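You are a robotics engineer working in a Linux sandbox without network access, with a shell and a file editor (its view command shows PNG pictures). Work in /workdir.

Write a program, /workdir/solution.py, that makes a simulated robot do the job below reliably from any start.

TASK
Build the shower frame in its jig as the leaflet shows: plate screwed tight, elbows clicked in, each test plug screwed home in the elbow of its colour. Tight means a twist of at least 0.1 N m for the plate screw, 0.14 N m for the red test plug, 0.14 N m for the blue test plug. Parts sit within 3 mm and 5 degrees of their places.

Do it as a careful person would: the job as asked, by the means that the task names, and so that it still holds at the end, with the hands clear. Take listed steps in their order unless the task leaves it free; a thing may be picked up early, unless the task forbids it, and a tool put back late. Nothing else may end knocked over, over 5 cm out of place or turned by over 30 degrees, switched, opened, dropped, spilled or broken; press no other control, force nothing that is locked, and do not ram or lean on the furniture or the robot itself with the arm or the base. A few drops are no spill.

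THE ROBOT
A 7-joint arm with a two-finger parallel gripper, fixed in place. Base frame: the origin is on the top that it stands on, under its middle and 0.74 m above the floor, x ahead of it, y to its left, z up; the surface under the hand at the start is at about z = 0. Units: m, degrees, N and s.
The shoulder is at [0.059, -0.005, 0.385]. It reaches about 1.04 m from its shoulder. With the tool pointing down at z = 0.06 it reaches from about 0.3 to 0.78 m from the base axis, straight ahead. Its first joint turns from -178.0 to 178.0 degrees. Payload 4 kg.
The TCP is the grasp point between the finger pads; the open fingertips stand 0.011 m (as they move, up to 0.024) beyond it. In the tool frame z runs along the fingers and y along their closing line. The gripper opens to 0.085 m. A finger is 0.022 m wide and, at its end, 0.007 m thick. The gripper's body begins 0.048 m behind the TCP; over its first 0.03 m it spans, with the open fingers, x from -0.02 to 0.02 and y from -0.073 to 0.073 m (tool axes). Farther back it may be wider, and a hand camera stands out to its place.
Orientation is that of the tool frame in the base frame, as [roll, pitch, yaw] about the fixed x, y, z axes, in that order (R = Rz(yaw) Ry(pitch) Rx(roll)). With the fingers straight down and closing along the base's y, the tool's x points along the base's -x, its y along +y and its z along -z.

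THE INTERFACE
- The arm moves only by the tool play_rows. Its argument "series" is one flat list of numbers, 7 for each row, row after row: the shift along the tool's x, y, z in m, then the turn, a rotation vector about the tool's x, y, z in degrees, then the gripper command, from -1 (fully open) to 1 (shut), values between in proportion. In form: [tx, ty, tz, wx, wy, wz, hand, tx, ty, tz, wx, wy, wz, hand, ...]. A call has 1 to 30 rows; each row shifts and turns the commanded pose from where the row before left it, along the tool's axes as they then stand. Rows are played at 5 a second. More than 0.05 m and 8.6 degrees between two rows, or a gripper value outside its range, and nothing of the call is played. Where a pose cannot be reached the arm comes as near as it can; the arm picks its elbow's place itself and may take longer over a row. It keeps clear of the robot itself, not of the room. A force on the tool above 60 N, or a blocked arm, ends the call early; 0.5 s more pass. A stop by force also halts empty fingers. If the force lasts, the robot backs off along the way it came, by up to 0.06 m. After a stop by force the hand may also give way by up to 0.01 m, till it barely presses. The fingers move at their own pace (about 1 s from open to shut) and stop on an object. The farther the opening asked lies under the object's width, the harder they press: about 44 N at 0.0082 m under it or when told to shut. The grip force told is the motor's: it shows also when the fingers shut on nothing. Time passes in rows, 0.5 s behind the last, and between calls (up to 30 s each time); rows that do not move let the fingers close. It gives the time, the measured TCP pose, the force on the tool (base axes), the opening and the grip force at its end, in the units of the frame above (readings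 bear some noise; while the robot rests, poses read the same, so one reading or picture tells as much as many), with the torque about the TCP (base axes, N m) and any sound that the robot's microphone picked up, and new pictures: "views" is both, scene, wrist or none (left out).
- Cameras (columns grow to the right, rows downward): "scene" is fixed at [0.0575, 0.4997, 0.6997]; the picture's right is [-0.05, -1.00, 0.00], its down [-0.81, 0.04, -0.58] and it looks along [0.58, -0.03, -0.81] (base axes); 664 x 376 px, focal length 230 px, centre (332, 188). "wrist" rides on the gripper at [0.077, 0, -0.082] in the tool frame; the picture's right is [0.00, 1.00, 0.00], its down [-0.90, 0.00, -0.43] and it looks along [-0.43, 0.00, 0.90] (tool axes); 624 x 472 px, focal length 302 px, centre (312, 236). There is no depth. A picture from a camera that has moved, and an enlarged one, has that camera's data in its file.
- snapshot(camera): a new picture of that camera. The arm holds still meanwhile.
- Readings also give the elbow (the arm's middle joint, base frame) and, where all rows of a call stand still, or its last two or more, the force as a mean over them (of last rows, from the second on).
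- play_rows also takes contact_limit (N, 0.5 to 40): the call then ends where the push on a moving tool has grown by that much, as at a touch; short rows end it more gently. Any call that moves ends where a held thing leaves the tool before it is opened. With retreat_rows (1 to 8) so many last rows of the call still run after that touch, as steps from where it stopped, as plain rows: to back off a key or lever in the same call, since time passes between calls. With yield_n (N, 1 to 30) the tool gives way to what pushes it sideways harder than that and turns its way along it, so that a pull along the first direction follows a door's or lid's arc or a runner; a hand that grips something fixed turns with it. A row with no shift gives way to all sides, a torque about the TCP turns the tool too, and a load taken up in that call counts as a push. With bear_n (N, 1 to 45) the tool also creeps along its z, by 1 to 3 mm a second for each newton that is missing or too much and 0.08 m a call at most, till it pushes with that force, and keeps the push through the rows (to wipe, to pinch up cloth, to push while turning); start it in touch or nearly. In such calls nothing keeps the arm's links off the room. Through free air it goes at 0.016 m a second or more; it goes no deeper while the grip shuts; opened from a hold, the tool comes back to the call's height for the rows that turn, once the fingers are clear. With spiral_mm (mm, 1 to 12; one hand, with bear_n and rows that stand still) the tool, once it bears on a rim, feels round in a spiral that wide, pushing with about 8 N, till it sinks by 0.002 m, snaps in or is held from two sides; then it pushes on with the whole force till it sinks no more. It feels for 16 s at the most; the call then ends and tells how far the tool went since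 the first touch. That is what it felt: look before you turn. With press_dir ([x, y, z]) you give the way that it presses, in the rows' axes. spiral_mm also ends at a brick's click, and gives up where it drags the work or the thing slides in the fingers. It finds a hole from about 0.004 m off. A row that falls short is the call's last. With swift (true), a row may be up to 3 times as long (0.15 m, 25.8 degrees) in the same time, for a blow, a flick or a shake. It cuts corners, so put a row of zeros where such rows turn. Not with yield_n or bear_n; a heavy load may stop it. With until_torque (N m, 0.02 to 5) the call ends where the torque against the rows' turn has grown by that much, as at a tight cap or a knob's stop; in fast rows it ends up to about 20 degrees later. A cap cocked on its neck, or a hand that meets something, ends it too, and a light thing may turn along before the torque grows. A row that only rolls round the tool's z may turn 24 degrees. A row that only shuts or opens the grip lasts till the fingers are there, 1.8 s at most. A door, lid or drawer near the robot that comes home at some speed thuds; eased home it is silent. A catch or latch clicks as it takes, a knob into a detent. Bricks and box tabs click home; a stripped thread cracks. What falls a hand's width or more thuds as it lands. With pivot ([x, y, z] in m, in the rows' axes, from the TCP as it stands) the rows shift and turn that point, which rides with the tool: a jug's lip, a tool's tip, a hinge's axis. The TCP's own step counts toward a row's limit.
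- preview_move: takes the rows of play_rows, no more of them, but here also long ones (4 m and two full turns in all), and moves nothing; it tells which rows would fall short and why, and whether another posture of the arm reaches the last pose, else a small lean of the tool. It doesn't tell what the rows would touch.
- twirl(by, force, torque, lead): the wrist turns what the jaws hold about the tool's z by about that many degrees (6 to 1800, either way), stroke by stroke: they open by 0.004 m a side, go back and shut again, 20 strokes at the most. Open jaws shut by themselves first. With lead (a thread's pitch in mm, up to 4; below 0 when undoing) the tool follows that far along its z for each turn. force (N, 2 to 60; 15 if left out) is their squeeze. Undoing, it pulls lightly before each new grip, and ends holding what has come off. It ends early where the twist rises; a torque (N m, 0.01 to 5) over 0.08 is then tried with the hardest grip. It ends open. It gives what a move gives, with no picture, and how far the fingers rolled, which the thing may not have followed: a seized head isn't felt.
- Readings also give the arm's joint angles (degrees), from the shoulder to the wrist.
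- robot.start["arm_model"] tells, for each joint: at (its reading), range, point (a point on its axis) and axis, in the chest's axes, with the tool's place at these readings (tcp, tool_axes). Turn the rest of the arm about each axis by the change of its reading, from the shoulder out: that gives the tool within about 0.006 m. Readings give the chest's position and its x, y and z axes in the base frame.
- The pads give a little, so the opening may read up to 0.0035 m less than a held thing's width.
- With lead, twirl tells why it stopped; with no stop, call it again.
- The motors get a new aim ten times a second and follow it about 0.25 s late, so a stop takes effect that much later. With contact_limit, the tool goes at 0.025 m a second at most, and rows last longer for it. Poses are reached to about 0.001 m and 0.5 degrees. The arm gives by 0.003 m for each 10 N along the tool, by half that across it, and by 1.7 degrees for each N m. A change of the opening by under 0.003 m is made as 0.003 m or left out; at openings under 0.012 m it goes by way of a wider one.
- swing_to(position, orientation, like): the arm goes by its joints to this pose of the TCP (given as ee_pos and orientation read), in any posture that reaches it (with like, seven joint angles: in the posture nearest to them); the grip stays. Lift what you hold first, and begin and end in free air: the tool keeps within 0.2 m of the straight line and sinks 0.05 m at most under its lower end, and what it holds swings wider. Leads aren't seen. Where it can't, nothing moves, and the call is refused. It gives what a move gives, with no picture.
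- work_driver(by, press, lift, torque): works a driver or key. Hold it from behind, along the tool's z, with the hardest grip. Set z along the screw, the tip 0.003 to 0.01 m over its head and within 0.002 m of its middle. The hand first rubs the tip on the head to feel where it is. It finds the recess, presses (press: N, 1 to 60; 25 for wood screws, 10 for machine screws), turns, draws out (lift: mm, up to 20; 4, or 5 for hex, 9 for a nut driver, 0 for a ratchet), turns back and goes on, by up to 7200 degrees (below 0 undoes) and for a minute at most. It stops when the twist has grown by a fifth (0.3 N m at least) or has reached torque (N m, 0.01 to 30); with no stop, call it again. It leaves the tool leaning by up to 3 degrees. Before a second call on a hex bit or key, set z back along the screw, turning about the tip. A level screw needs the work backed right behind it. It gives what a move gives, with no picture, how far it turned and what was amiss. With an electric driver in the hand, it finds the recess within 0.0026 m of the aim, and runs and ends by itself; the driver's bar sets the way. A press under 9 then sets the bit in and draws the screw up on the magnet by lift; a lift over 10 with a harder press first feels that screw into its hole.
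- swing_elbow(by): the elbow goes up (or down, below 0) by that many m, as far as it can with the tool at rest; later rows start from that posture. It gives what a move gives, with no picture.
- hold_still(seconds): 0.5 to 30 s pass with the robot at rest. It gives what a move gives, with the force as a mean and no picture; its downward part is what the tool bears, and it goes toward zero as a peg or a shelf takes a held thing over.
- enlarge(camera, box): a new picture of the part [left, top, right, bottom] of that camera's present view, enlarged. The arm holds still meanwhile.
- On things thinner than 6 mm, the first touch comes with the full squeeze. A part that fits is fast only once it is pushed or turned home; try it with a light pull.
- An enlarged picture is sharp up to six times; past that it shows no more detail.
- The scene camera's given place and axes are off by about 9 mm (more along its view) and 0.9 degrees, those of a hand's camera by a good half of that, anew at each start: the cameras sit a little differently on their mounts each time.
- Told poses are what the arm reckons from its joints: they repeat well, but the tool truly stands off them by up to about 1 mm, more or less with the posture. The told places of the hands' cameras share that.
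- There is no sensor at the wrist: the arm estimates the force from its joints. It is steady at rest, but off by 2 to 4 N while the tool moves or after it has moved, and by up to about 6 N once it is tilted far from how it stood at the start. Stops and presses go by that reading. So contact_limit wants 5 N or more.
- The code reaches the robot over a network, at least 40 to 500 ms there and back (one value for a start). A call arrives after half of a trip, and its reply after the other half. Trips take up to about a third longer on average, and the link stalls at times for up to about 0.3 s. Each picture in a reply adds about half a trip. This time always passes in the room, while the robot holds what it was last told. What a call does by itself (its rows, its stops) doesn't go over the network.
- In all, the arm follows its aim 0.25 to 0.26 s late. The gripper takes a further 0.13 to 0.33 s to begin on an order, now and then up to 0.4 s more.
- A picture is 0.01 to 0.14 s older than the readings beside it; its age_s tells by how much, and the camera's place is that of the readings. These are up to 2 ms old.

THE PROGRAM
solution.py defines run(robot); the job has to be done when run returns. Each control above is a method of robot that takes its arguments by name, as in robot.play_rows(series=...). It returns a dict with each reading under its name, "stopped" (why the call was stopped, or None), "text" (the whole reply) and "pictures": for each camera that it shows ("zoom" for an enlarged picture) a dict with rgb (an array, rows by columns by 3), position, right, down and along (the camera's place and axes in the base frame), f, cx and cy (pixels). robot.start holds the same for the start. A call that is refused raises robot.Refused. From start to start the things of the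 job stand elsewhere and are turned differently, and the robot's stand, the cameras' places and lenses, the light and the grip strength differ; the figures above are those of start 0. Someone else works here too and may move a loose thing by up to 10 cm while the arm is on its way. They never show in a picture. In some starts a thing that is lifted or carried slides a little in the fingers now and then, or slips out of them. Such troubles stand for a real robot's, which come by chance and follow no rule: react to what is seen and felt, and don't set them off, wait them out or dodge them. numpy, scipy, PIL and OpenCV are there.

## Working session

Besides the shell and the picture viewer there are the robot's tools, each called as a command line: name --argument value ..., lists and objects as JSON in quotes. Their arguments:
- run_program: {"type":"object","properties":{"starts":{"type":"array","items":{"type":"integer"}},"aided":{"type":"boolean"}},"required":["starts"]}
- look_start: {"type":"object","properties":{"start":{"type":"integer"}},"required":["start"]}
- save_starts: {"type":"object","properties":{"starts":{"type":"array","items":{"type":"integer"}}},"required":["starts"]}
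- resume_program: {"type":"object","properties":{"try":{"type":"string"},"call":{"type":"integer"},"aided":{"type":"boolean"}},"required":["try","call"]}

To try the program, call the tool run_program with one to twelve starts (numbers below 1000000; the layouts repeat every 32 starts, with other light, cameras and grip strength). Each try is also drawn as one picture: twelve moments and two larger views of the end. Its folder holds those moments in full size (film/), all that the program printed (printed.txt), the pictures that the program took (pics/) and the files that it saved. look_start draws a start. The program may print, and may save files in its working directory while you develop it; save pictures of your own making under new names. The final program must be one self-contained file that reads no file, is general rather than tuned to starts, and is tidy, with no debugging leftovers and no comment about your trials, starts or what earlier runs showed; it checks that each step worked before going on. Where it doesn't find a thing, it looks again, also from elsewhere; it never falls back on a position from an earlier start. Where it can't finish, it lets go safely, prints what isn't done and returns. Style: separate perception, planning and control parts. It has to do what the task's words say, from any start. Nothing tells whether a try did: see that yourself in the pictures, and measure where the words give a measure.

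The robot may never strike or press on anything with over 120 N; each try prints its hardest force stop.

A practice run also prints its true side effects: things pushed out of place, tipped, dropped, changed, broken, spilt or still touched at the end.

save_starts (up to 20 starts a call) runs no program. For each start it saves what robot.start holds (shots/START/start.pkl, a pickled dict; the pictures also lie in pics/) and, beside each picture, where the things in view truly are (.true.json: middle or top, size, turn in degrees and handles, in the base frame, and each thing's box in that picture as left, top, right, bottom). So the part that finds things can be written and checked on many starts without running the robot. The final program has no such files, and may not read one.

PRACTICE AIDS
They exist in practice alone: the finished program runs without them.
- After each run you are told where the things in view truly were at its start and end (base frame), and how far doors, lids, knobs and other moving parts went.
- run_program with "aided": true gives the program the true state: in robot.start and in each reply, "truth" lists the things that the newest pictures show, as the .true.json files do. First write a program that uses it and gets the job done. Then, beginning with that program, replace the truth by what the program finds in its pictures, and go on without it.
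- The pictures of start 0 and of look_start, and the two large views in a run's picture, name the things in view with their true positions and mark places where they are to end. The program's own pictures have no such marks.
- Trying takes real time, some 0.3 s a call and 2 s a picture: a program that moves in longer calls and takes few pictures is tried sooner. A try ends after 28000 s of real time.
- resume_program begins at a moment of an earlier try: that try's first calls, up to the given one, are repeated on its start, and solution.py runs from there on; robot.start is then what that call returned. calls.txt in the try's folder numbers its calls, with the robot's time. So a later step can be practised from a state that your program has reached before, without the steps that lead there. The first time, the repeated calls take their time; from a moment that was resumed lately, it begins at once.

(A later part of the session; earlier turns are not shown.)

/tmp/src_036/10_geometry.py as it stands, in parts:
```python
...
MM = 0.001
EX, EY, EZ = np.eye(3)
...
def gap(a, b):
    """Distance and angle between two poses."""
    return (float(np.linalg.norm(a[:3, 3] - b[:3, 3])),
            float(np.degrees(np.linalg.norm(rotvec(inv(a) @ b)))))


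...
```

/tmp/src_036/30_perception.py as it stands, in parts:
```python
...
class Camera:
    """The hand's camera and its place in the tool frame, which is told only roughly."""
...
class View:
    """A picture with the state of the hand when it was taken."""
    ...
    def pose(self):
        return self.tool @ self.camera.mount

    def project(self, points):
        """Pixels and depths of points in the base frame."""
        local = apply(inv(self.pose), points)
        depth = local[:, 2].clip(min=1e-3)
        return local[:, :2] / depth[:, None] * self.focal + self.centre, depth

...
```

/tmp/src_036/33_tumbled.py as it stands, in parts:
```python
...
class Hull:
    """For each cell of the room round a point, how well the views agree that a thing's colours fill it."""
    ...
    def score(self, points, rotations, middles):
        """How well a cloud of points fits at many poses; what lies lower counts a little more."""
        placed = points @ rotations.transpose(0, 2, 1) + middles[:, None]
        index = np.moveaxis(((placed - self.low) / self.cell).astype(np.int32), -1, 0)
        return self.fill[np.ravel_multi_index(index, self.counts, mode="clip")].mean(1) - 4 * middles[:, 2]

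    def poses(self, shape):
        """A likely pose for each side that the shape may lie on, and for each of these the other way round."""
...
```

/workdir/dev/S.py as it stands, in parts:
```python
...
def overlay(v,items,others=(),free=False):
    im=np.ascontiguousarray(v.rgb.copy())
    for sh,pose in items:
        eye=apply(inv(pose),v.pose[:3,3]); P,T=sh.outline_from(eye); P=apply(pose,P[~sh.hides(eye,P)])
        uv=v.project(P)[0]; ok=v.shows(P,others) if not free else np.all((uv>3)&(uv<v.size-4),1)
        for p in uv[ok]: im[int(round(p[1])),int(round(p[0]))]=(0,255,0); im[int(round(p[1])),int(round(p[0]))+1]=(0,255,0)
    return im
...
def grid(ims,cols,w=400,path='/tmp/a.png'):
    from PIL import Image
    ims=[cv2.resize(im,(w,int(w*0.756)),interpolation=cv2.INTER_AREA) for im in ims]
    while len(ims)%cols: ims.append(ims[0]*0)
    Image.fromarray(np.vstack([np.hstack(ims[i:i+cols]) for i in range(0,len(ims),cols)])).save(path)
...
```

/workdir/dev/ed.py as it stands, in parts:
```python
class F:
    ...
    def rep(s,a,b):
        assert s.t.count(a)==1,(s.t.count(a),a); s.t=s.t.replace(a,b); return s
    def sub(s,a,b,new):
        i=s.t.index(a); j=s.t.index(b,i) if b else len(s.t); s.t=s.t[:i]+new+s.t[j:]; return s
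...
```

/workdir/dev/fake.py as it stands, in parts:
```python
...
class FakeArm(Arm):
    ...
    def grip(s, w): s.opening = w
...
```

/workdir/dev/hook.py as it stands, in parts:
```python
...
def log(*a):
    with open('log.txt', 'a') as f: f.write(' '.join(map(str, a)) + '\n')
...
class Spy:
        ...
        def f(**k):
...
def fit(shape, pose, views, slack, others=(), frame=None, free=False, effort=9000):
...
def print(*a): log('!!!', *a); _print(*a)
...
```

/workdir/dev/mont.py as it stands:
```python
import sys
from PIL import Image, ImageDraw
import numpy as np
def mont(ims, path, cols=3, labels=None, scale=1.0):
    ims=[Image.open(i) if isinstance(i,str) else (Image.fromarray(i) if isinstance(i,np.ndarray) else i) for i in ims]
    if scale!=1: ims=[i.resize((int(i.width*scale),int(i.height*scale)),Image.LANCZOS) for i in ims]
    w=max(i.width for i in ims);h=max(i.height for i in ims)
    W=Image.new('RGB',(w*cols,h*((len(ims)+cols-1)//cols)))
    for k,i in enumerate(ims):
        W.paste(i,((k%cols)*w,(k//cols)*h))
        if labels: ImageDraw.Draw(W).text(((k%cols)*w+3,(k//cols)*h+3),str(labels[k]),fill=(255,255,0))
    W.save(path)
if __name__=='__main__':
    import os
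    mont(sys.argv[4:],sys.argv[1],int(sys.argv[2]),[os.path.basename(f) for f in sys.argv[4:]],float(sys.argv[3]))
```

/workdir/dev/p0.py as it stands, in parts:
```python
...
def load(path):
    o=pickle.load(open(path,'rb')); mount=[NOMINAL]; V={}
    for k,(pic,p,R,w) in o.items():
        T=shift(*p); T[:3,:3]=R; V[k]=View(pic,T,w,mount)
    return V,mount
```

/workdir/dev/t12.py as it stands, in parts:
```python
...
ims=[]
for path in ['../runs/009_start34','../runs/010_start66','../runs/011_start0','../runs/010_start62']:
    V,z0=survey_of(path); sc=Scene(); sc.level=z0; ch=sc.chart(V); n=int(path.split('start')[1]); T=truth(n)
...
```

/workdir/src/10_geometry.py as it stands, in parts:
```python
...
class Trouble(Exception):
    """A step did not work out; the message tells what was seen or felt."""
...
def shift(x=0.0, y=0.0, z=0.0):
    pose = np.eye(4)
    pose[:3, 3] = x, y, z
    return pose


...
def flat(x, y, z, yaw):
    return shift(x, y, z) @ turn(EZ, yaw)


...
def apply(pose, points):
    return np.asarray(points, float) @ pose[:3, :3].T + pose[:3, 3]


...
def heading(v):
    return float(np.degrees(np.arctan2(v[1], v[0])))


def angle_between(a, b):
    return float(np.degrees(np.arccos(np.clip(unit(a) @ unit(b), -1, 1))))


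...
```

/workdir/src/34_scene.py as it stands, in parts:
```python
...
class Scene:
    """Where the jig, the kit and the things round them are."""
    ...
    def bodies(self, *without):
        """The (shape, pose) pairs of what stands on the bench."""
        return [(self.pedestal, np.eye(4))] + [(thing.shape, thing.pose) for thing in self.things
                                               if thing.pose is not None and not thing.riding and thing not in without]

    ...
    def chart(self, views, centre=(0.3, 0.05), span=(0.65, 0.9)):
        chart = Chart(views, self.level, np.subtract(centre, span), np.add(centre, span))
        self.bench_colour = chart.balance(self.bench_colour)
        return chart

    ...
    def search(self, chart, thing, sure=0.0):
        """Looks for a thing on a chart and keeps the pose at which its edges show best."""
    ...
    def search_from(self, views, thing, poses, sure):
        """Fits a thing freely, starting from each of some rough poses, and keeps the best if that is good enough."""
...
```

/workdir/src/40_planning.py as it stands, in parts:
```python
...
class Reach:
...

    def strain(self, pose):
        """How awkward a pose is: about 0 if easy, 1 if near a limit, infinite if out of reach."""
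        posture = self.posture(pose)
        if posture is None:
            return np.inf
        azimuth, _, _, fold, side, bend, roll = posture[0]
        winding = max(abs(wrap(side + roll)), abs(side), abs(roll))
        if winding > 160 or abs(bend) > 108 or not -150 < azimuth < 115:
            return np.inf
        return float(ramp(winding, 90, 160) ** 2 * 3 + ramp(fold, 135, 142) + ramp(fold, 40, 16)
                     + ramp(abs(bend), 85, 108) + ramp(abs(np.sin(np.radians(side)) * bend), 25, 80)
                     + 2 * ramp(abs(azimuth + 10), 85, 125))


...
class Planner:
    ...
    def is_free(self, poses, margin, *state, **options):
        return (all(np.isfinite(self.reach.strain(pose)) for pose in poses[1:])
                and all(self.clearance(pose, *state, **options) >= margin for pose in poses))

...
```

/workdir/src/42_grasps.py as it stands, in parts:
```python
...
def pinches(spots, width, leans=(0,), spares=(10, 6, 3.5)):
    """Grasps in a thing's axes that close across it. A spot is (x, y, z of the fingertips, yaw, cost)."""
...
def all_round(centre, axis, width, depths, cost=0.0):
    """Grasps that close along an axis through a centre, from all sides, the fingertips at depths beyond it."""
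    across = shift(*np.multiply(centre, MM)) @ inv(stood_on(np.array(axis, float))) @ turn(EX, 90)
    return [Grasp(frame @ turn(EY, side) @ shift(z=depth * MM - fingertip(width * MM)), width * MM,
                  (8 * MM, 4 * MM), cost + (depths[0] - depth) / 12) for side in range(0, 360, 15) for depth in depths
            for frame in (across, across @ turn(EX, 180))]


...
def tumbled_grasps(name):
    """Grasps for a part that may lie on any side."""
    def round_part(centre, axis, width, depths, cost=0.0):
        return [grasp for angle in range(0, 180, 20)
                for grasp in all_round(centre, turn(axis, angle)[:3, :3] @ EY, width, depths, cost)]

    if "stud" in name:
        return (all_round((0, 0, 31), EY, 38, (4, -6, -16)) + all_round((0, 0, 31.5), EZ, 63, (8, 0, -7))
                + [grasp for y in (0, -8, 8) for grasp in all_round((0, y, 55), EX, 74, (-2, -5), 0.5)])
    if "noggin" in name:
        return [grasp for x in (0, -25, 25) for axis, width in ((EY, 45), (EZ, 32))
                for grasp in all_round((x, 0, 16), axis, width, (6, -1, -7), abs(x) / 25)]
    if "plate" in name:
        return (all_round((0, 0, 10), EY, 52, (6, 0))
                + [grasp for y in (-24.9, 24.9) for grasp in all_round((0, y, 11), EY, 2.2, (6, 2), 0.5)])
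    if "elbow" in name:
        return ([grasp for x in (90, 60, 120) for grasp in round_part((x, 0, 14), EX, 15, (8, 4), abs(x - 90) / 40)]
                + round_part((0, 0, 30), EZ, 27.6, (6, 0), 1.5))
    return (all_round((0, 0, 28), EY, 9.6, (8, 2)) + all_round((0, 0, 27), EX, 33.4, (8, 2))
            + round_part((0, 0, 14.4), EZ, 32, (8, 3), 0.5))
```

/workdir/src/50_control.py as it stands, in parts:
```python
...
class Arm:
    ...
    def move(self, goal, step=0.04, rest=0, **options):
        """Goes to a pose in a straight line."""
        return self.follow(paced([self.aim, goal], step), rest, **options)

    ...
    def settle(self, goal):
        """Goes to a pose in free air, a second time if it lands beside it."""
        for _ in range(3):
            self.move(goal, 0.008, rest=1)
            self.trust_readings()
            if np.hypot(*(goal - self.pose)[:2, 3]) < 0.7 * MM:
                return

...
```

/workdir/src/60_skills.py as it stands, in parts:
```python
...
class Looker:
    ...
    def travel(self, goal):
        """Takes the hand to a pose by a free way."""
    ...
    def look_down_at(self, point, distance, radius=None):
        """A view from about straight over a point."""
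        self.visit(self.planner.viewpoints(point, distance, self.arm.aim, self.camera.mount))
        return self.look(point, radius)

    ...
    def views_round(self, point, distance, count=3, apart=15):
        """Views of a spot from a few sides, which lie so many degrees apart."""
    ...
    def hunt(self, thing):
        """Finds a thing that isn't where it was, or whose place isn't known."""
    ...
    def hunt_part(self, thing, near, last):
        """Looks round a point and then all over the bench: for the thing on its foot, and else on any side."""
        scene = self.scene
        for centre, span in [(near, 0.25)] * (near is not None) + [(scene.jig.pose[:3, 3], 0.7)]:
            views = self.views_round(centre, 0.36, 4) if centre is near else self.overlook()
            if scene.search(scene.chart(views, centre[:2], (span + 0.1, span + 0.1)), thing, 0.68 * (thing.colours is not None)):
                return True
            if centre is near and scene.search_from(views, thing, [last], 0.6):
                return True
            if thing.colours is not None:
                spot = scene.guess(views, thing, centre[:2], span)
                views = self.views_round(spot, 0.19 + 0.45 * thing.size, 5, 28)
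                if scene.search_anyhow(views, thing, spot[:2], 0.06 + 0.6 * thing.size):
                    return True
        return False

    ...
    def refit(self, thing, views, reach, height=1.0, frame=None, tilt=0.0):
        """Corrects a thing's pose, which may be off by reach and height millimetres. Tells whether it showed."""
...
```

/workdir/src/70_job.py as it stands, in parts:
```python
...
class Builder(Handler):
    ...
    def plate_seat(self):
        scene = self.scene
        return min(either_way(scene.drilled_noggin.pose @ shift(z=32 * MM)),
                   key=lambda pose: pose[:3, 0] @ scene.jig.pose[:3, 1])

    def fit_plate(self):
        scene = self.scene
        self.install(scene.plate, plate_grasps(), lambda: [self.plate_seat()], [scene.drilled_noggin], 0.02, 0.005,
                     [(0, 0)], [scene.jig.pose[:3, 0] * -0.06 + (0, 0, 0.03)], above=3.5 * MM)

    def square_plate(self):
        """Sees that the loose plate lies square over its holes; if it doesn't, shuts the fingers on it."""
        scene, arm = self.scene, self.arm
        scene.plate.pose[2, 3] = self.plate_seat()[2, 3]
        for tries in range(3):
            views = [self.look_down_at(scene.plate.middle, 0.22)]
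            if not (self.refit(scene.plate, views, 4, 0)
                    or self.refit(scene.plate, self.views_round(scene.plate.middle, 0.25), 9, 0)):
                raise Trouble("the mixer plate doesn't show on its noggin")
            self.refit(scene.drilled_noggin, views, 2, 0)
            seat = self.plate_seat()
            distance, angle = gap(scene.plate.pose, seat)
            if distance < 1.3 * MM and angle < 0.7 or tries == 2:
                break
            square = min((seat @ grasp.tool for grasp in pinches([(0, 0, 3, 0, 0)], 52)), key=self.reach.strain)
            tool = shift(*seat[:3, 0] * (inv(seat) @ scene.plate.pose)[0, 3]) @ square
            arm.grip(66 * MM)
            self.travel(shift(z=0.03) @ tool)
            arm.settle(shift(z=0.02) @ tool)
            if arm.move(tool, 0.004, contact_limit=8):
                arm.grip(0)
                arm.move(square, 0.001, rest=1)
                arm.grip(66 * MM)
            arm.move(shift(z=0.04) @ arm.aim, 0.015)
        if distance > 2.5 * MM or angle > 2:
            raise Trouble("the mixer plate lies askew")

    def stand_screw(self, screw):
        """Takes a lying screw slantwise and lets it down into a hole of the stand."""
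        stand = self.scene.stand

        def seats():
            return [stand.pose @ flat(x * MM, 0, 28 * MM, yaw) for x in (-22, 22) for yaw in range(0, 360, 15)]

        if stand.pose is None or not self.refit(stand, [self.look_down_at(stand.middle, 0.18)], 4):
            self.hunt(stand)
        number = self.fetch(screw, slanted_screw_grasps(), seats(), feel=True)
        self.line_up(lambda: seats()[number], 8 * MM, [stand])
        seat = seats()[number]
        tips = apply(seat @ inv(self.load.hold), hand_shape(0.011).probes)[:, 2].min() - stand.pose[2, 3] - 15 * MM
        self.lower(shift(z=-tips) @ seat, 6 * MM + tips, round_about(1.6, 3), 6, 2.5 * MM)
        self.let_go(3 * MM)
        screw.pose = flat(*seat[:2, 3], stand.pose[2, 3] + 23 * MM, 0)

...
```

```bash
cd /workdir/dev && cat > /tmp/e1.py <<'E'
from ed import F
with F('src/40_planning.py') as f:
    f.rep('''    def strain(self, pose):
        """How awkward a pose is: about 0 if easy, 1 if near a limit, infinite if out of reach."""''',
'''    def strain(self, pose, leeway=0):
        """How awkward a pose is: about 0 if easy, 1 if near a limit, infinite if past one by over leeway degrees."""''')
    f.rep("if winding > 160 or abs(bend) > 108 or not -150 < azimuth < 115:",
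          "if max(winding - 160, abs(bend) - 108, -150 - azimuth, azimuth - 115) > leeway:")
    f.rep("all(np.isfinite(self.reach.strain(pose)) for pose in poses[1:])", "all(np.isfinite(self.reach.strain(pose, 6)) for pose in poses[1:])")
with F('src/42_grasps.py') as f:
    f.rep('''        return (all_round((0, 0, 10), EY, 52, (6, 0))
                + [grasp for y in (-24.9, 24.9) for grasp in all_round((0, y, 11), EY, 2.2, (6, 2), 0.5)])''',
'''        return all_round((0, 0, 10), EY, 52, (6, 0)) + [
            grasp for y in (-24.9, 24.9)
            for grasp in all_round((0, y, 11), EY, 2.2, (6, 2), 0.5) + all_round((0, y, 9.5), EZ, 19, (12, 6), 1)]''')
with F('src/60_skills.py') as f:
    f.rep("scene.search_from(views, thing, [last], 0.6)", "scene.search_from(views, thing, [last], 0.72)")
with F('src/70_job.py') as f:
    f.sub('    def square_plate(self):', '    def stand_screw(self, screw):', '''    def square_plate(self):
        """Sees that the loose plate lies square over its holes; if it doesn't, slides it there."""
        scene, arm, plate = self.scene, self.arm, self.scene.plate
        for tries in range(4):
            plate.pose = flat(*plate.pose[:2, 3], self.plate_seat()[2, 3], heading(plate.pose[:3, 0]))
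            views = [self.look_down_at(plate.middle, 0.22)]
            if not (self.refit(plate, views, 4, 0) or self.refit(plate, self.views_round(plate.middle, 0.25), 9, 0)):
                self.hunt(plate)
            self.refit(scene.drilled_noggin, views, 2, 0)
            seat = self.plate_seat()
            distance, angle = gap(plate.pose, seat)
            if distance < 1.3 * MM and angle < 0.7 or tries == 3:
                break
            if distance > 0.02 or angle > 25 or angle_between(plate.pose[:3, 2], EZ) > 3:
                self.fit_plate()
                continue
            grasp = min(pinches([(0, 0, 3, 0, 0)], 52), key=lambda grasp: self.reach.strain(seat @ grasp.tool))
            tool = flat(*plate.pose[:2, 3], seat[2, 3], heading(plate.pose[:3, 0])) @ grasp.tool
            arm.grip(66 * MM)
            self.travel(shift(z=0.03) @ tool)
            arm.settle(shift(z=0.02) @ tool)
            if arm.move(tool, 0.004, contact_limit=8):
                arm.grip(0)
                arm.move(seat @ grasp.tool, 0.001, rest=1)
                arm.grip(66 * MM)
                plate.pose = seat
            arm.move(shift(z=0.04) @ arm.aim, 0.015)
        if distance > 2.5 * MM or angle > 2:
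            raise Trouble("the mixer plate lies askew")

''')
E
PYTHONPATH=. python /tmp/e1.py; cd ..; grep -n "def square_plate" -A8 src/70_job.py | head -5; grep -n "def stand_screw" src/70_job.py; grep -n "=== 10" -A45 runs/045_start149/log.txt | cut -c1-230 | head -60
```

```text
75:    def square_plate(self):
76-        """Sees that the loose plate lies square over its holes; if it doesn't, slides it there."""
77-        scene, arm, plate = self.scene, self.arm, self.scene.plate
78-        for tries in range(4):
79-            plate.pose = flat(*plate.pose[:2, 3], self.plate_seat()[2, 3], heading(plate.pose[:3, 0]))
105:    def stand_screw(self, screw):
303:=== 10 mixer plate square (call 272, cpu 54)
304-  #273 play_rows 5  t625.5 [360.5, -56.3, 226.3] [-180.0, 0.1, -71.9] F[2.2, -1.5, 0.0] T[0.11, 0.26, -0.04] w85.1 g0 q[-9, 16, 3, 127, -2, 37, -59] ez0.79
305- fit58 refit mixer plate s0.68 n957 (368.4 -63.6 79.3 y-134.75 t0.0) d[ 0.1  -0.18  0.  ][ 0.    0.   -0.01]
306- fit59 refit drilled noggin s0.83 n214 (369.6 -63.2 47.3 y45.09 t0.0) d[ 1.13 -0.75  0.  ][ 0.    0.   -0.08]
307-  #275 play_rows 1  t627.5 [360.6, -56.4, 226.3] [-180.0, 0.1, -71.9] F[2.0, -1.3, 0.0] T[0.09, 0.24, -0.03] w65.9 g0 q[-9, 16, 3, 127, -2, 37, -59] ez0.79
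308-  #276 swing_to 0 {'like': [-12, 30, 0, 131, 0, 19, 57]} t634.6 [368.2, -64.3, 142.0] [179.9, 0.2, 45.0] F[0.8, -1.0, 2.1] T[0.06, 0.03, 0.05] w65.9 g0 q[-12, 30, 0, 131, 1, 19, 56] ez0.75
309-  #277 play_rows 5  t636.4 [368.7, -64.0, 132.6] [179.9, 0.2, 45.0] F[2.2, -0.4, 0.7] T[-0.2, 0.17, -0.06] w65.9 g0 q[-12, 32, 0, 131, 1, 17, 56] ez0.74
310-  #278 play_rows 5  t638.3 [369.0, -64.3, 122.3] [179.9, 0.2, 45.0] F[1.0, 0.3, 0.2] T[-0.1, -0.04, -0.09] w65.9 g0 q[-12, 34, 0, 131, 1, 15, 56] ez0.73
311-  #279 play_rows 7 {'contact_limit': 8} t640.5 [368.6, -63.5, 102.2] [-179.8, -0.2, 45.0] F[1.0, -0.6, 0.9] T[-0.18, -0.07, -0.04] w65.9 g0 q[-13, 37, -1, 132, 1, 11, 56] ez0.72
312-  #280 play_rows 1  t643.4 [368.9, -63.5, 102.2] [-180.0, 0.0, 45.0] F[1.2, -0.1, 0.1] T[-0.09, 0.18, -0.09] w52.0 g50 q[-12, 37, 0, 132, 1, 11, 56] ez0.72
313-  #281 play_rows 5  t645.2 [368.9, -63.5, 102.2] [-180.0, 0.0, 45.0] F[1.2, 0.0, 0.0] T[-0.09, 0.17, -0.09] w52.0 g50 q[-12, 37, 0, 132, 1, 11, 56] ez0.72
314-  #282 play_rows 1  t647.5 [369.6, -63.4, 102.4] [-180.0, 0.0, 45.0] F[2.5, -0.2, 0.2] T[-0.06, 0.23, 0.0] w66.4 g0 q[-12, 37, 0, 132, 1, 11, 56] ez0.72
315-  #283 play_rows 5  t649.3 [369.9, -63.2, 143.4] [179.9, 0.0, 45.0] F[0.7, -1.0, 0.0] T[0.05, -0.03, -0.01] w66.4 g0 q[-12, 30, -1, 130, 1, 20, 56] ez0.75
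316-  #284 play_rows 1  t651.0 [369.7, -63.2, 143.0] [-180.0, 0.0, 45.0] F[0.7, -1.1, 0.0] T[0.05, -0.03, -0.01] w85.1 g0 q[-12, 30, -1, 130, 1, 20, 56] ez0.75
317-  #285 swing_to 0 {'like': [-13, 17, 0, 126, 0, 37, 62]} t652.9 [366.1, -73.7, 226.6] [179.8, -0.1, 48.3] F[1.1, -0.1, 0.8] T[-0.04, -0.03, -0.17] w85.1 g0 q[-14, 17, -1, 126, 0, 37, 62] ez0.79
318- fit60 refit mixer plate s0.21 n777 (367.6 -60.1 79.3 y-134.78 t0.0) d[-1.95 -3.03  0.  ][ 0.    0.   -0.03]
319-  #287 play_rows 5  t655.4 [372.1, -66.7, 254.7] [179.9, -0.1, 48.3] F[1.9, -0.6, 0.1] T[0.12, 0.14, -0.07] w85.1 g0 q[-13, 14, -1, 122, 0, 43, 60] ez0.79
320-  #289 swing_to 0 {'like': [-13, 14, 0, 123, 0, 43, 1]} t659.9 [367.0, -68.2, 254.2] [180.0, 0.0, -11.6] F[2.4, -0.8, 1.3] T[-0.02, 0.29, -0.15] w85.1 g0 q[-12, 14, 1, 123, 0, 43, 2] ez0.79
321-  #291 swing_to 0 {'like': [-12, 34, 0, 95, 0, 71, 60]} t664.5 [427.3, -78.6, 243.3] [-162.5, 10.0, 49.8] F[1.1, -0.9, 1.2] T[-0.1, 0.02, -0.11] w85.1 g0 q[-12, 34, 0, 95, 0, 71, 60] ez0.73
322- fit61 refit mixer plate s0.25 n2752 (376.4 -59.2 79.3 y-133.95 t0.0) d[-8.81  2.62  0.  ][0.  0.  0.8]
323-!!! mixer plate square: the mixer plate doesn't show on its noggin
324-  #293 swing_to 0 {'like': [-13, 17, 0, 126, 0, 37, 62]} t667.9 [366.1, -73.3, 225.9] [-179.9, -0.1, 48.2] F[2.2, -0.8, 0.6] T[0.08, 0.19, 0.07] w85.1 g0 q[-15, 17, -1, 126, 0, 37, 61] ez0.79
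325- fit62 refit mixer plate s0.20 n777 (364.8 -60.9 79.3 y-133.95 t0.0) d[ 0.64 -4.45  0.  ][0.  0.  0.8]
326-  #295 play_rows 5  t670.4 [372.0, -67.0, 255.0] [-179.9, -0.1, 48.2] F[1.0, -0.4, 0.8] T[-0.06, 0.04, -0.09] w85.1 g0 q[-14, 14, -2, 122, 0, 44, 60] ez0.79
327-  #297 swing_to 0 {'like': [-13, 14, 0, 123, 0, 43, 1]} t675.0 [367.4, -68.3, 254.6] [-179.9, 0.0, -11.6] F[0.7, -0.5, 0.6] T[-0.06, -0.06, -0.01] w85.1 g0 q[-11, 14, 3, 123, -1, 43, 2] ez0.79
328-  #299 swing_to 0 {'like': [-12, 34, 0, 95, 0, 71, 60]} t679.5 [427.3, -78.9, 243.3] [-162.3, 9.9, 50.0] F[0.9, -0.9, 0.4] T[-0.02, 0.01, -0.18] w85.1 g0 q[-13, 34, -1, 94, 0, 71, 60] ez0.73
329- fit63 refit mixer plate s0.25 n2754 (376.1 -59.4 79.3 y-134.15 t0.0) d[-8.47  2.53  0.  ][0.  0.  0.6]
330-!!! mixer plate square: the mixer plate doesn't show on its noggin
331-  #301 swing_to 0 {'like': [-13, 17, 0, 126, 0, 37, 62]} t683.0 [365.7, -74.0, 225.7] [179.9, -0.2, 48.5] F[1.9, -1.4, 1.2] T[0.21, 0.08, 0.03] w85.1 g0 q[-15, 17, -2, 126, 1, 37, 62] ez0.79
332- fit64 refit mixer plate s0.20 n777 (364.5 -61.0 79.3 y-133.97 t0.0) d[ 0.9  -4.55  0.  ][0.   0.   0.78]
333-  #303 play_rows 5  t685.5 [372.4, -67.0, 254.7] [179.9, -0.1, 48.5] F[0.5, -2.5, -1.3] T[0.22, 0.0, -0.05] w85.1 g0 q[-14, 14, -2, 122, 1, 43, 60] ez0.79
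334-  #305 swing_to 0 {'like': [-13, 14, 0, 123, 0, 43, 1]} t690.0 [367.4, -68.2, 254.3] [-179.9, -0.1, -11.3] F[1.7, 0.1, -1.0] T[-0.06, 0.13, -0.06] w85.1 g0 q[-10, 14, 3, 123, -1, 43, 3] ez0.79
335-  #307 swing_to 0 {'like': [-12, 34, 0, 95, 0, 71, 60]} t694.6 [427.0, -78.4, 243.6] [-162.4, 9.8, 49.9] F[0.8, -2.2, 1.0] T[0.0, -0.02, -0.21] w85.1 g0 q[-12, 34, 0, 95, 0, 71, 61] ez0.73
336- fit65 refit mixer plate s0.24 n2754 (377.9 -58.3 79.3 y-134.02 t0.0) d[-10.47   3.04   0.  ][0.   0.   0.73]
337-!!! mixer plate square: the mixer plate doesn't show on its noggin
338-  #309 swing_to 0 {'like': [-13, 17, 0, 126, 0, 37, 62]} t698.1 [366.3, -73.5, 226.0] [179.9, 0.0, 48.4] F[2.4, -0.5, 0.1] T[-0.01, 0.22, -0.01] w85.1 g0 q[-14, 17, -1, 126, 0, 37, 62] ez0.79
339- fit66 refit mixer plate s0.20 n777 (365.5 -62.1 79.3 y-134.80 t0.0) d[ 0.96 -3.11  0.  ][ 0.    0.   -0.05]
340-  #311 play_rows 5  t700.5 [372.0, -66.9, 254.6] [-180.0, 0.0, 48.4] F[0.9, 0.1, -1.0] T[-0.04, 0.07, -0.08] w85.1 g0 q[-13, 14, -1, 122, 0, 43, 60] ez0.79
341-  #313 swing_to 0 {'like': [-13, 14, 0, 123, 0, 43, 1]} t705.0 [367.1, -68.5, 254.6] [-179.9, 0.0, -11.5] F[0.4, -1.5, 1.1] T[0.06, -0.04, -0.2] w85.1 g0 q[-12, 14, 1, 123, 0, 43, 2] ez0.79
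342-  #315 swing_to 0 {'like': [-12, 34, 0, 95, 0, 71, 60]} t709.6 [427.0, -78.2, 243.3] [-162.6, 9.9, 50.0] F[2.1, -2.1, -0.3] T[0.03, 0.26, -0.22] w85.1 g0 q[-12, 34, 0, 95, 0, 71, 60] ez0.73
343- fit67 refit mixer plate s0.25 n2754 (376.3 -59.4 79.3 y-134.06 t0.0) d[-8.54  2.62  0.  ][0.  0.  0.7]
344-!!! mixer plate square: the mixer plate doesn't show on its noggin
345-  #317 swing_to 0 {'like': [-13, 17, 0, 126, 0, 37, 62]} t713.0 [366.2, -73.9, 226.2] [-179.9, -0.1, 48.5] F[2.1, 0.0, 1.1] T[-0.04, 0.08, -0.03] w85.1 g0 q[-15, 17, -1, 126, 0, 37, 62] ez0.79
346- fit68 refit mixer plate s0.20 n777 (365.6 -62.2 79.3 y-134.85 t0.0) d[ 0.97 -2.97  0.  ][ 0.   0.  -0.1]
347-  #319 play_rows 5  t715.4 [371.7, -66.8, 254.8] [-179.8, 0.0, 48.6] F[1.8, -0.4, 0.9] T[-0.05, 0.18, -0.03] w85.1 g0 q[-13, 14, -1, 122, 0, 44, 61] ez0.79
348-  #321 swing_to 0 {'like': [-13, 14, 0, 123, 0, 43, 1]} t720.0 [366.9, -68.6, 254.3] [-179.9, 0.0, -11.5] F[1.9, -0.7, 0.9] T[0.0, 0.23, -0.01] w85.1 g0 q[-11, 14, 2, 123, -1, 43, 2] ez0.79
```

```bash
cd /workdir/dev && ./H 045_start150 | cut -c1-260 | head -30; cat > t29.py <<'E'
# replays a hunt pickle
from S import *
def load_hunt(run,k):
    kind,name,args,vs,mount,poses,level,bc,col,tr=pickle.load(open(glob.glob(f'/workdir/runs/{run}*/hunt{k:02d}.pkl')[0],'rb'))
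    cam=Camera(); cam.mount=mount; V=[View(p,T,w,cam) for p,T,w in vs]
    sc=Scene(); sc.level,sc.bench_colour=level,bc; by={t.name:t for t in sc.things}
    for n,p in poses.items(): by[n].pose=p
    th=by[name]; th.colours=col
    return kind,th,args,V,sc,tr
def show(p): return f"({p[0,3]*1e3:.0f} {p[1,3]*1e3:.0f} {p[2,3]*1e3:.0f} y{heading(p[:3,0]):.0f} t{angle_between(p[:3,2],EZ):.0f})"
def crop(v,im,c,r=0.045):
    uv,d=v.project(np.array([c])); h=int(r*v.focal/d[0]); x,y=uv[0].astype(int); im=np.pad(im,((h+400,h+400),(h+400,h+400),(0,0))); x+=h+400; y+=h+400
    return im[y-int(h*.756):y+int(h*.756),x-h:x+h]
E
```

```text
start150
 #78 first stud 01 02s T [.304,.442,.019] 31.0 t90; [.296,-.069,.047] .0 t0; F [304 442 20] 30 t89.5
 #112 first stud T [.301,.462,.019] 39.0 t90; [.296,-.069,.047] .0 t0; F [301 462 20] 39 t90.3
 #140 first stud T [.298,.525,.032] -25.0 t0; [.296,-.069,.047] .0 t0; F [298 524 32] -24 t0.0
 #200 drilled noggin 03 04s T [.411,.285,.055] 17.0 t159; [.247,.285,.029] .0 t0; F [411 285 55] -163 t158.9
 #238 drilled noggin 05 06s T [.533,.544,.016] 49.0 t180; [.247,.285,.029] .0 t0; F [533 543 18] 49 t179.5
 #271 drilled noggin 07 08s T [.467,.224,.027] 105.0 t167; [.245,.284,.029] -1.0 t0; F [467 224 28] -75 t166.1
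 #315 drilled noggin 09 10s T [.412,.325,.018] 14.0 t1; [.24,.278,.029] -2.0 t0; F [412 324 19] -39 t0.9
 ! the clip noggin stays 18 mm over its sea
 #413 clip noggin T [.356,.064,.062] 9.0 t0; [.182,.319,.029] -174.0 t0; F [182 319 29] 6 t0.0
 #437 clip noggin T [.356,.064,.062] 9.0 t0; [.279,.484,.029] -163.0 t0; F [279 483 29] 16 t0.0
 #539 red elbow 11 12s T [.545,-.227,.017] -4.0 t97; [.281,-.272,.02] -69.0 t0; F [ 545 -227 17] 92 t95.7
 #576 red elbow T [.548,-.399,.02] 139.0 t0; [.281,-.272,.02] -69.0 t0; F [ 548 -399 21] 48 t0.5
 #686 red test plug 13 14s 15 16s T [.471,.167,.013] -117.0 t117; [.421,-.198,.019] -16.0 t0; ! can't find the red test plug
 #738 red test plug 17 18s T [.471,.167,.013] -117.0 t117; [.421,-.198,.019] -16.0 t0; F [471 166 13] 62 t115.5
 #772 red test plug 19 20s T [.241,.336,.013] -62.0 t117; [.421,-.198,.019] -16.0 t0; F [242 336 13] -62 t115.1
 #806 red test plug 21 22s T [.179,.316,.017] -51.0 t56; [.421,-.198,.019] -16.0 t0; F [179 316 17] 128 t49.9
 #866 blue test plug 23 24s 25 26s T [.357,.14,.134] -179.0 t0; [.42,-.404,.013] -75.0 t117; ! can't find the blue test plug
 #910 blue test plug 27 28s T [.357,.14,.134] -179.0 t0; [.42,-.404,.013] -75.0 t117; F [ 421 -404 15. ] 104 t115.7
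 #947 blue test plug 29 30s 31 32s T [.357,.14,.134] -179.0 t0; [.446,-.477,.013] 37.0 t117; ! can't find the blue test plug
 #1000 blue test plug 33 34s 35 36s T [.357,.14,.134] -179.0 t0; [.446,-.477,.013] 37.0 t117; ! can't find the blue test plug
 #1055 blue test plug 37 38s 39 40s T [.357,.14,.134] -179.0 t0; [.446,-.477,.013] 37.0 t117; ! can't find the blue test plug
 #1110 blue test plug 41 42s 43 44s T [.357,.14,.134] -179.0 t0; [.446,-.477,.013] 37.0 t117; ! can't find the blue test plug
 #1165 blue test plug 45 46s 47 48s T [.357,.14,.134] -179.0 t0; [.446,-.477,.013] 37.0 t117; ! can't find the blue test plug
 ! GAVE UP blue test plug in its elbow
```

```bash
cd /workdir/dev && cat > t30.py <<'E'
from t29 import *
ims=[]
for run,k in [('045_start150',14),('045_start150',24),('045_start150',30),('045_start150',34),('039_start143',8)]:
    kind,th,args,V,sc,tr=load_hunt(run,k)
    T=[t for t in tr if 'plug' in t['name']]; c=min(T,key=lambda t:np.linalg.norm(np.array(t['centre'][:2])-args[0])); 
    print(run,k,kind,args,c['centre'],c['yaw'],c['tilt'],len(V))
    hull=Hull(V,th.colours,sc.bodies(th),sc.level,*args); P=list(hull.poses(th.shape))
    print('  ',[show(p) for p in P])
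    sc.search_from(V,th,P,0); r=fit(th.shape,th.pose,V,np.zeros(6),sc.bodies(th)); print('  best',show(th.pose),round(r.support,2),round(r.merit,2),r.count)
    ims+=[crop(v,overlay(v,[(th.shape,th.pose)]),c['centre']) for v in V[:5]]
grid(ims,5,260)
E
python t30.py
```

```text
045_start150 14 search_anyhow (array([0.47, 0.16]), 0.0822) [0.471, 0.167, 0.013] -117.0 117 4
   ['(454 171 7 y150 t60)', '(461 181 8 y-44 t57)', '(460 185 9 y59 t75)', '(458 154 7 y135 t59)', '(454 174 9 y-16 t66)', '(485 157 21 y57 t116)', '(472 168 38 y-22 t176)', '(471 169 38 y138 t178)', '(483 155 9 y-87 t70)', '(452 169 8 y138 t65)', '(487 162 9 y-146 t67)', '(457 177 9 y-33 t66)']
  best (487 159 22 y-116 t115) 0.48 0.48 1149
045_start150 24 search_anyhow (array([ 0.2 , -0.02]), 0.0822) [0.357, 0.14, 0.134] -179.0 0 2
   ['(233 -28 12 y45 t0)', '(216 24 33 y147 t117)', '(236 -19 34 y-162 t120)', '(233 32 34 y-40 t120)', '(241 66 27 y89 t97)', '(209 22 28 y-50 t108)', '(249 -28 34 y-153 t119)', '(226 19 40 y71 t132)', '(242 -44 24 y-160 t80)', '(234 18 33 y-9 t115)', '(213 75 23 y53 t75)', '(240 -11 23 y-112 t75)']
  best (239 65 26 y86 t99) 0.9 0.17 33
045_start150 30 search_anyhow (array([ 0.45, -0.48]), 0.0822) [0.446, -0.477, 0.013] 37.0 117 5
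   ['(455 -491 8 y155 t62)', '(445 -473 1 y-35 t6)', '(465 -482 12 y-120 t78)', '(436 -465 24 y33 t125)', '(463 -482 21 y77 t118)', '(436 -463 20 y-145 t113)', '(447 -480 38 y69 t178)', '(444 -480 38 y-53 t175)', '(457 -491 7 y-60 t62)', '(436 -461 9 y115 t70)', '(466 -479 10 y-174 t70)', '(447 -493 7 y134 t51)']
  best (435 -463 21 y37 t115) 0.45 0.45 1317
045_start150 34 search_anyhow (array([ 0.45, -0.48]), 0.0822) [0.446, -0.477, 0.013] 37.0 117 5
   ['(461 -469 8 y-86 t60)', '(449 -475 1 y99 t18)', '(447 -497 9 y-145 t72)', '(436 -465 21 y37 t117)', '(436 -495 16 y-31 t103)', '(437 -463 22 y-148 t118)', '(442 -476 37 y-81 t177)', '(443 -476 38 y99 t177)', '(442 -460 7 y100 t65)', '(459 -486 6 y-63 t56)', '(452 -494 10 y125 t68)', '(445 -460 9 y-73 t68)']
  best (435 -463 22 y37 t116) 0.45 0.45 1368
039_start143 8 search_anyhow (array([ 0.47, -0.14]), 0.0822) [0.464, -0.146, 0.013] -109.0 117 4
   ['(465 -147 0 y-16 t6)', '(464 -148 -0 y167 t5)', '(476 -161 8 y142 t66)', '(449 -146 23 y80 t123)', '(470 -167 13 y18 t95)', '(448 -140 20 y-110 t117)', '(455 -151 35 y-71 t153)', '(462 -148 38 y120 t176)', '(450 -139 7 y137 t64)', '(482 -143 8 y-45 t66)', '(480 -152 9 y149 t69)', '(450 -135 11 y-75 t76)']
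  best (447 -141 21 y-109 t115) 0.45 0.45 1080
```

View /tmp/a.png

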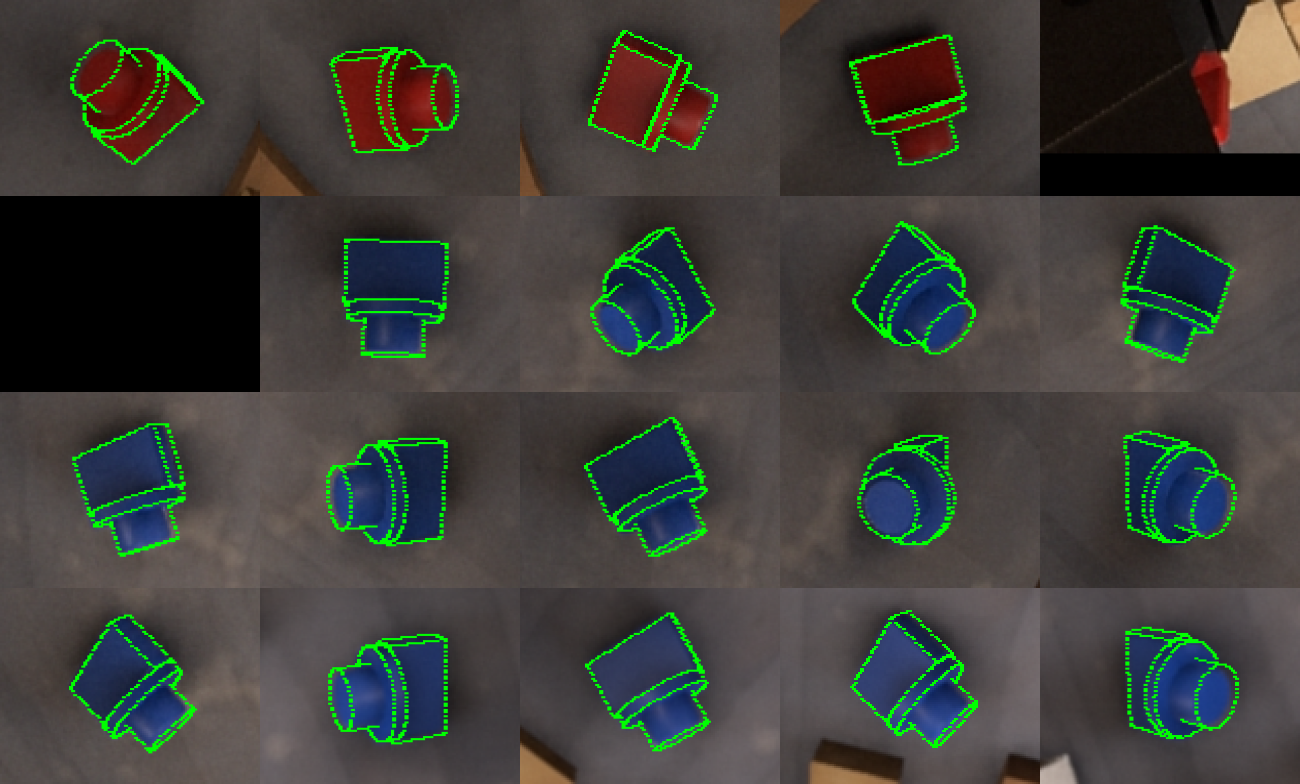

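```bash
cd /workdir/dev && cat > t31.py <<'E'
from t29 import *
import re,os
part=int(sys.argv[1]); n=0
for d in sorted(glob.glob('/workdir/runs/0[34][0-9]_*')):
    if d.split('/')[-1]<'034': continue
    for k in re.findall(r'search_anyhow hunt(\d+)',open(d+'/log.txt').read()) if os.path.exists(d+'/log.txt') else []:
        n+=1
        if n%2!=part: continue
        run=d.split('/')[-1]
        try: kind,th,args,V,sc,tr=load_hunt(run,int(k))
        except Exception as e: continue
        T=[t for t in tr if t['name'].split()[-1] in th.name or 'tail' in t['name'] and 'elbow' in th.name]
        hull=Hull(V,th.colours,sc.bodies(th),sc.level,*args); P=list(hull.poses(th.shape))
        foot=[th.pose] if sc.search(sc.chart(V,args[0],(args[1]+0.1,)*2),th) else []
        if not sc.search_from(V,th,foot+P,-1): print(run,k,'none'); continue
        r=fit(th.shape,th.pose,V,np.zeros(6),sc.bodies(th)); pts=apply(th.pose,th.shape.filling)
        fill=hull.score(th.shape.filling,th.pose[None,:3,:3],th.pose[None,:3,3])[0]+4*th.pose[2,3]
        low=apply(th.pose,th.shape.probes)[:,2].min()-sc.level
        c=min(T,key=lambda t:np.linalg.norm(np.array(t['centre'])-th.middle),default=None)
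        off=np.linalg.norm(np.array(c['centre'])-th.middle)*1e3 if c else 999
        print(run[1:3],run[-3:],k,th.name.split()[-1],f'v{len(V)} m{r.merit:.2f} f{fill:.2f} low{low*1e3:.0f} t{angle_between(th.pose[:3,2],EZ):.0f}/{c and c["tilt"]} off{off:.0f}',flush=True)
        pickle.dump(th.pose,open(f'/tmp/hp_{run}_{k}.pkl','wb'))
E
(timeout 570 python t31.py 0 > /tmp/o0 2>&1 &  timeout 570 python t31.py 1 > /tmp/o1 2>&1; wait); cat /tmp/o0 /tmp/o1 | sort -k4,4 -k6,6 | awk '{printf "%s%s", $0, (NR%2? " | ":"\n")}'
```

```text
39 139 02 elbow v3 m0.70 f0.68 low80 t1/1 off1 | 36 117 02 noggin v5 m0.59 f0.97 low0 t0/0 off2
39 140 16 noggin v4 m0.74 f0.90 low-1 t179/180 off1 | 39 140 02 noggin v4 m0.76 f0.90 low-1 t180/180 off1
39 140 18 noggin v4 m0.76 f0.92 low-0 t179/180 off2 | 39 140 20 noggin v4 m0.77 f0.93 low-1 t179/141 off13
39 140 06 noggin v4 m0.78 f0.90 low-1 t179/180 off1 | 39 140 10 noggin v4 m0.78 f0.90 low-1 t179/180 off1
39 140 12 noggin v4 m0.78 f0.93 low-1 t179/142 off11 | 39 140 04 noggin v4 m0.79 f0.82 low-1 t179/180 off1
39 140 08 noggin v4 m0.79 f0.88 low-1 t179/180 off1 | 39 140 14 noggin v4 m0.79 f0.89 low-1 t179/180 off1
39 140 22 noggin v4 m0.80 f0.92 low-1 t179/180 off1 | 34 116 08 plate v3 m0.09 f-0.13 low-17 t158/0 off600
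34 116 04 plate v3 m0.14 f-0.11 low-13 t163/0 off359 | 34 116 06 plate v3 m0.15 f0.19 low67 t129/0 off331
34 116 10 plate v3 m0.15 f0.18 low63 t177/0 off296 | 34 116 12 plate v2 m0.22 f-0.50 low11 t53/0 off380
34 116 02 plate v3 m0.28 f0.00 low-14 t164/0 off264 | 34 116 14 plate v3 m0.68 f0.03 low63 t179/0 off15
38 128 02 plug v5 m0.50 f0.90 low-1 t115/117 off1 | 39 139 04 plug v3 m0.59 f0.93 low-3 t55/56 off1
34 113 02 plug v5 m0.63 f0.83 low-2 t1/0 off2 | 36 118 02 stud v3 m0.67 f0.91 low0 t0/0 off1
39 138 02 stud v4 m0.83 f0.98 low1 t90/90 off2 | 34 119 02 stud v5 m0.86 f0.99 low1 t90/90 off1
```

```bash
cd /workdir/dev && tail -n 2 /tmp/o0 /tmp/o1; grep -c 'search_anyhow hunt' ../runs/04[0-5]*/log.txt ../runs/039_start14[1-4]/log.txt | grep -v ':0' | tr '\n' ' ' | sed 's/..\/runs\///g; s/\/log.txt//g'
```

```text
==> /tmp/o0 <==
39 140 18 noggin v4 m0.76 f0.92 low-0 t179/180 off2
39 140 22 noggin v4 m0.80 f0.92 low-1 t179/180 off1

==> /tmp/o1 <==
39 140 16 noggin v4 m0.74 f0.90 low-1 t179/180 off1
39 140 20 noggin v4 m0.77 f0.93 low-1 t179/141 off13
040_start141:3 045_start145:8 045_start146:2 045_start147:9 045_start149:1 045_start150:24 045_start152:26 045_start153:10 045_start154:7 045_start155:13 045_start156:1 039_start141:1 039_start142:11 039_start143:13 039_start144:2 
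```

```bash
cd /workdir/dev && sed -i "s/if d.split('\/')\[-1\]<'034': continue/if d.split('\/')[-1][-3:] not in sys.argv[2:]: continue/" t31.py && sed -i "s/^        T=\[t for t in tr/        if 'stud' in th.name or 'noggin' in th.name: continue\n        T=[t for t in tr/" t31.py && (timeout 575 python t31.py 0 143 147 150 152 154 155 > /tmp/o0 2>&1 &  timeout 575 python t31.py 1 143 147 150 152 154 155 > /tmp/o1 2>&1; wait); cat /tmp/o0 /tmp/o1 | sort -k4,4 -k6,6 | awk '{printf "%s%s", $0, (NR%2? " | ":"\n")}'
```

```text
45 150 12 elbow v4 m0.60 f0.90 low-1 t96/97 off1 | 45 147 10 elbow v5 m0.62 f0.91 low-1 t95/97 off0
45 147 08 elbow v3 m0.65 f0.90 low-1 t120/122 off1 | 45 150 16 plug v2 m0.01 f-0.30 low124 t137/117 off491
39 143 06 plug v2 m0.22 f-1.10 low-0 t17/0 off690 | 39 143 26 plug v2 m0.22 f-1.09 low-5 t70/0 off695
39 143 10 plug v2 m0.23 f-1.83 low-21 t30/0 off692 | 39 143 14 plug v2 m0.24 f-1.39 low-15 t43/0 off693
39 143 18 plug v5 m0.39 f0.97 low-1 t115/117 off1 | 39 143 20 plug v4 m0.43 f0.98 low-1 t115/117 off1
39 143 22 plug v5 m0.44 f0.98 low-1 t115/117 off1 | 39 143 24 plug v4 m0.44 f0.97 low-2 t115/117 off1
39 143 04 plug v4 m0.45 f0.98 low-1 t115/117 off1 | 39 143 08 plug v4 m0.45 f0.98 low-1 t115/117 off1
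39 143 12 plug v4 m0.45 f0.99 low-1 t116/117 off1 | 39 143 16 plug v4 m0.45 f0.97 low-1 t116/117 off1
45 150 14 plug v4 m0.48 f0.92 low-1 t115/117 off1 | 45 147 12 plug v5 m0.51 f0.61 low1 t179/178 off1
45 147 16 plug v5 m0.51 f0.93 low-1 t115/117 off1 | 45 147 14 plug v5 m0.52 f0.82 low-1 t115/117 off1
45 150 18 plug v3 m0.53 f0.96 low-1 t115/117 off1 | 45 147 18 plug v5 m0.55 f0.67 low-1 t1/0 off1
45 147 04 stand v4 m0.11 f-0.35 low-20 t144/None off999 | 
```

```bash
cd /workdir/runs && cat 045*/log.txt 039*/log.txt | grep -E "refit (red|blue) test plug" | awk '{t=$0; sub(/.* t/,"",t); sub(/\).*/,"",t); s=$6; if (t+0>30) printf "%s/t%d ", s, t}'; echo; cat 045*/log.txt 039*/log.txt | grep -E "weigh (red|blue) test plug" | awk '{printf "%s ", $6}' | tr ' ' '\n' | sort | head -12 | tr '\n' ' '; echo; cd ../dev; ./H 045_start155 | cut -c1-220 | head -20
```

```text
s0.66/t179 s0.60/t179 s0.67/t179 s0.61/t179 s0.69/t179 s0.63/t179 s0.62/t179 s0.59/t179 s0.66/t179 s0.61/t179 s0.68/t179 s0.63/t179 s0.67/t112 s0.63/t112 s0.89/t56 s0.90/t56 s0.82/t112 s0.76/t112 s0.65/t116 s0.62/t116 s0.70/t115 s0.66/t115 s0.74/t56 s0.71/t56 s0.69/t111 s0.60/t109 s0.85/t56 s0.80/t56 s0.84/t90 s0.83/t90 s0.84/t90 s0.83/t90 
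s0.47 s0.55 s0.57 s0.57 s0.57 s0.57 s0.58 s0.61 s0.61 s0.61 s0.62 s0.62 
start155
 #46 second stud 01 02s T [.199,.714,.032] -114.0 t0; [.337,-.101,.019] 1.0 t90; F [ 336 -100 19] 0 t90.2
 #66 red test plug 03 04s T [.287,-.134,.023] 77.0 t42; [.444,-.164,.019] 125.0 t0; F [ 286 -133 23] 77 t40.9
 #100 second stud T [.199,.714,.032] -114.0 t0; [.09,-.26,.019] 118.0 t90; ! found no place to look from
 #102 second stud T [.199,.714,.032] -114.0 t0; [.09,-.26,.019] 118.0 t90; ! found no place to look from
 #103 second stud T [.199,.714,.032] -114.0 t0; [.09,-.26,.019] 118.0 t90; ! found no place to look from
 #104 second stud 05 06s T [.199,.714,.032] -114.0 t0; [.09,-.26,.019] 118.0 t90; F [ 89 -259 19] 118 t90.5
 #119 red test plug 07 08s T [.322,-.134,.013] 69.0 t117; [.444,-.164,.019] 125.0 t0; F [ 321 -133 13] -110 t115.1
 #155 second stud T [.199,.714,.032] -114.0 t0; [.338,-.041,.032] 171.0 t0; F [338 -40 31] -8 t0.0
 #248 drilled noggin 09 10s T [.31,.538,.016] 1.0 t180; [.222,.427,.029] 8.0 t0; F [310 537 15] 10 t179.8
 #284 drilled noggin T [.317,.591,.016] 174.0 t0; [.222,.423,.029] 3.0 t0; F [316 590 15] -5 t0.0
 #408 red elbow 11 12s 13 14s T [.413,.047,.062] -15.0 t96; [.513,-.25,.02] 8.0 t0; ! can't find the red elbow
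 #454 red elbow 15 16s 17 18s T [.413,.047,.062] -15.0 t96; [.513,-.25,.02] 8.0 t0; ! can't find the red elbow
 #500 red elbow 19 20s T [.413,.047,.062] -15.0 t96; [.513,-.25,.02] 8.0 t0; F [540 264 31] 91 t168.0
 #519 red elbow 21 22s 23 24s T [.413,.047,.062] -15.0 t96; [.513,-.25,.02] 8.0 t0; ! can't find the red elbow
 #566 red elbow 25 26s T [.413,.047,.062] -15.0 t96; [.513,-.25,.02] 8.0 t0; F [176 198 22] 94 t7.0
 ! found no way to take the red elbow
 ! found no way to take the red elbow
 ! found no way to take the red elbow
 ! GAVE UP red elbow clicked in
```

```bash
cd /workdir/dev && cat > t32.py <<'E'
from t29 import *
ims=[]
for run,k in [('045_start155',12),('045_start155',16)]:
    kind,th,args,V,sc,tr=load_hunt(run,k); t0=time.process_time()
    c=[t for t in tr if 'tail' in t['name']]; print(args,[(t['name'],t['centre']) for t in tr if 'tail' in t['name'] or 'elbow' in t['name']])
    hull=Hull(V,th.colours,sc.bodies(th),sc.level,*args); t1=time.process_time(); P=list(hull.poses(th.shape)); t2=time.process_time()
    print('  ',[show(p) for p in P])
    sc.search_from(V,th,P,0); r=fit(th.shape,th.pose,V,np.zeros(6),sc.bodies(th)); fill=hull.score(th.shape.filling,th.pose[None,:3,:3],th.pose[None,:3,3])[0]+4*th.pose[2,3]
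    print('  best',show(th.pose),round(r.merit,2),round(fill,2),'cpu',round(t1-t0),round(t2-t1),round(time.process_time()-t2))
    ims+=[overlay(v,[(th.shape,th.pose)]) for v in V[:3]]
grid(ims,3,430)
E
python t32.py
```

```text
(array([0.42, 0.04]), 0.17880000000000001) [('red elbow tail', [0.413, 0.047, 0.062]), ('blue elbow tail', [0.513, -0.25, 0.02])]
   ['(683 229 90 y-166 t13)', '(532 165 65 y26 t50)', '(665 266 104 y-143 t98)', '(518 181 96 y24 t159)', '(687 259 103 y-168 t96)', '(523 186 86 y29 t161)', '(667 248 123 y-154 t150)', '(530 169 85 y42 t167)']
  best (534 167 63 y24 t31) 0.11 -0.34 cpu 2 0 1
(array([0.42, 0.04]), 0.17880000000000001) [('red elbow tail', [0.413, 0.047, 0.062]), ('blue elbow tail', [0.513, -0.25, 0.02])]
   ['(650 282 100 y-146 t88)', '(532 177 59 y24 t34)', '(670 198 109 y155 t105)', '(523 190 78 y35 t157)', '(647 308 104 y-142 t97)', '(531 164 68 y27 t45)', '(654 258 123 y-144 t146)', '(524 202 85 y35 t167)']
  best (660 246 116 y-143 t144) 0.17 -1.18 cpu 2 0 2
```

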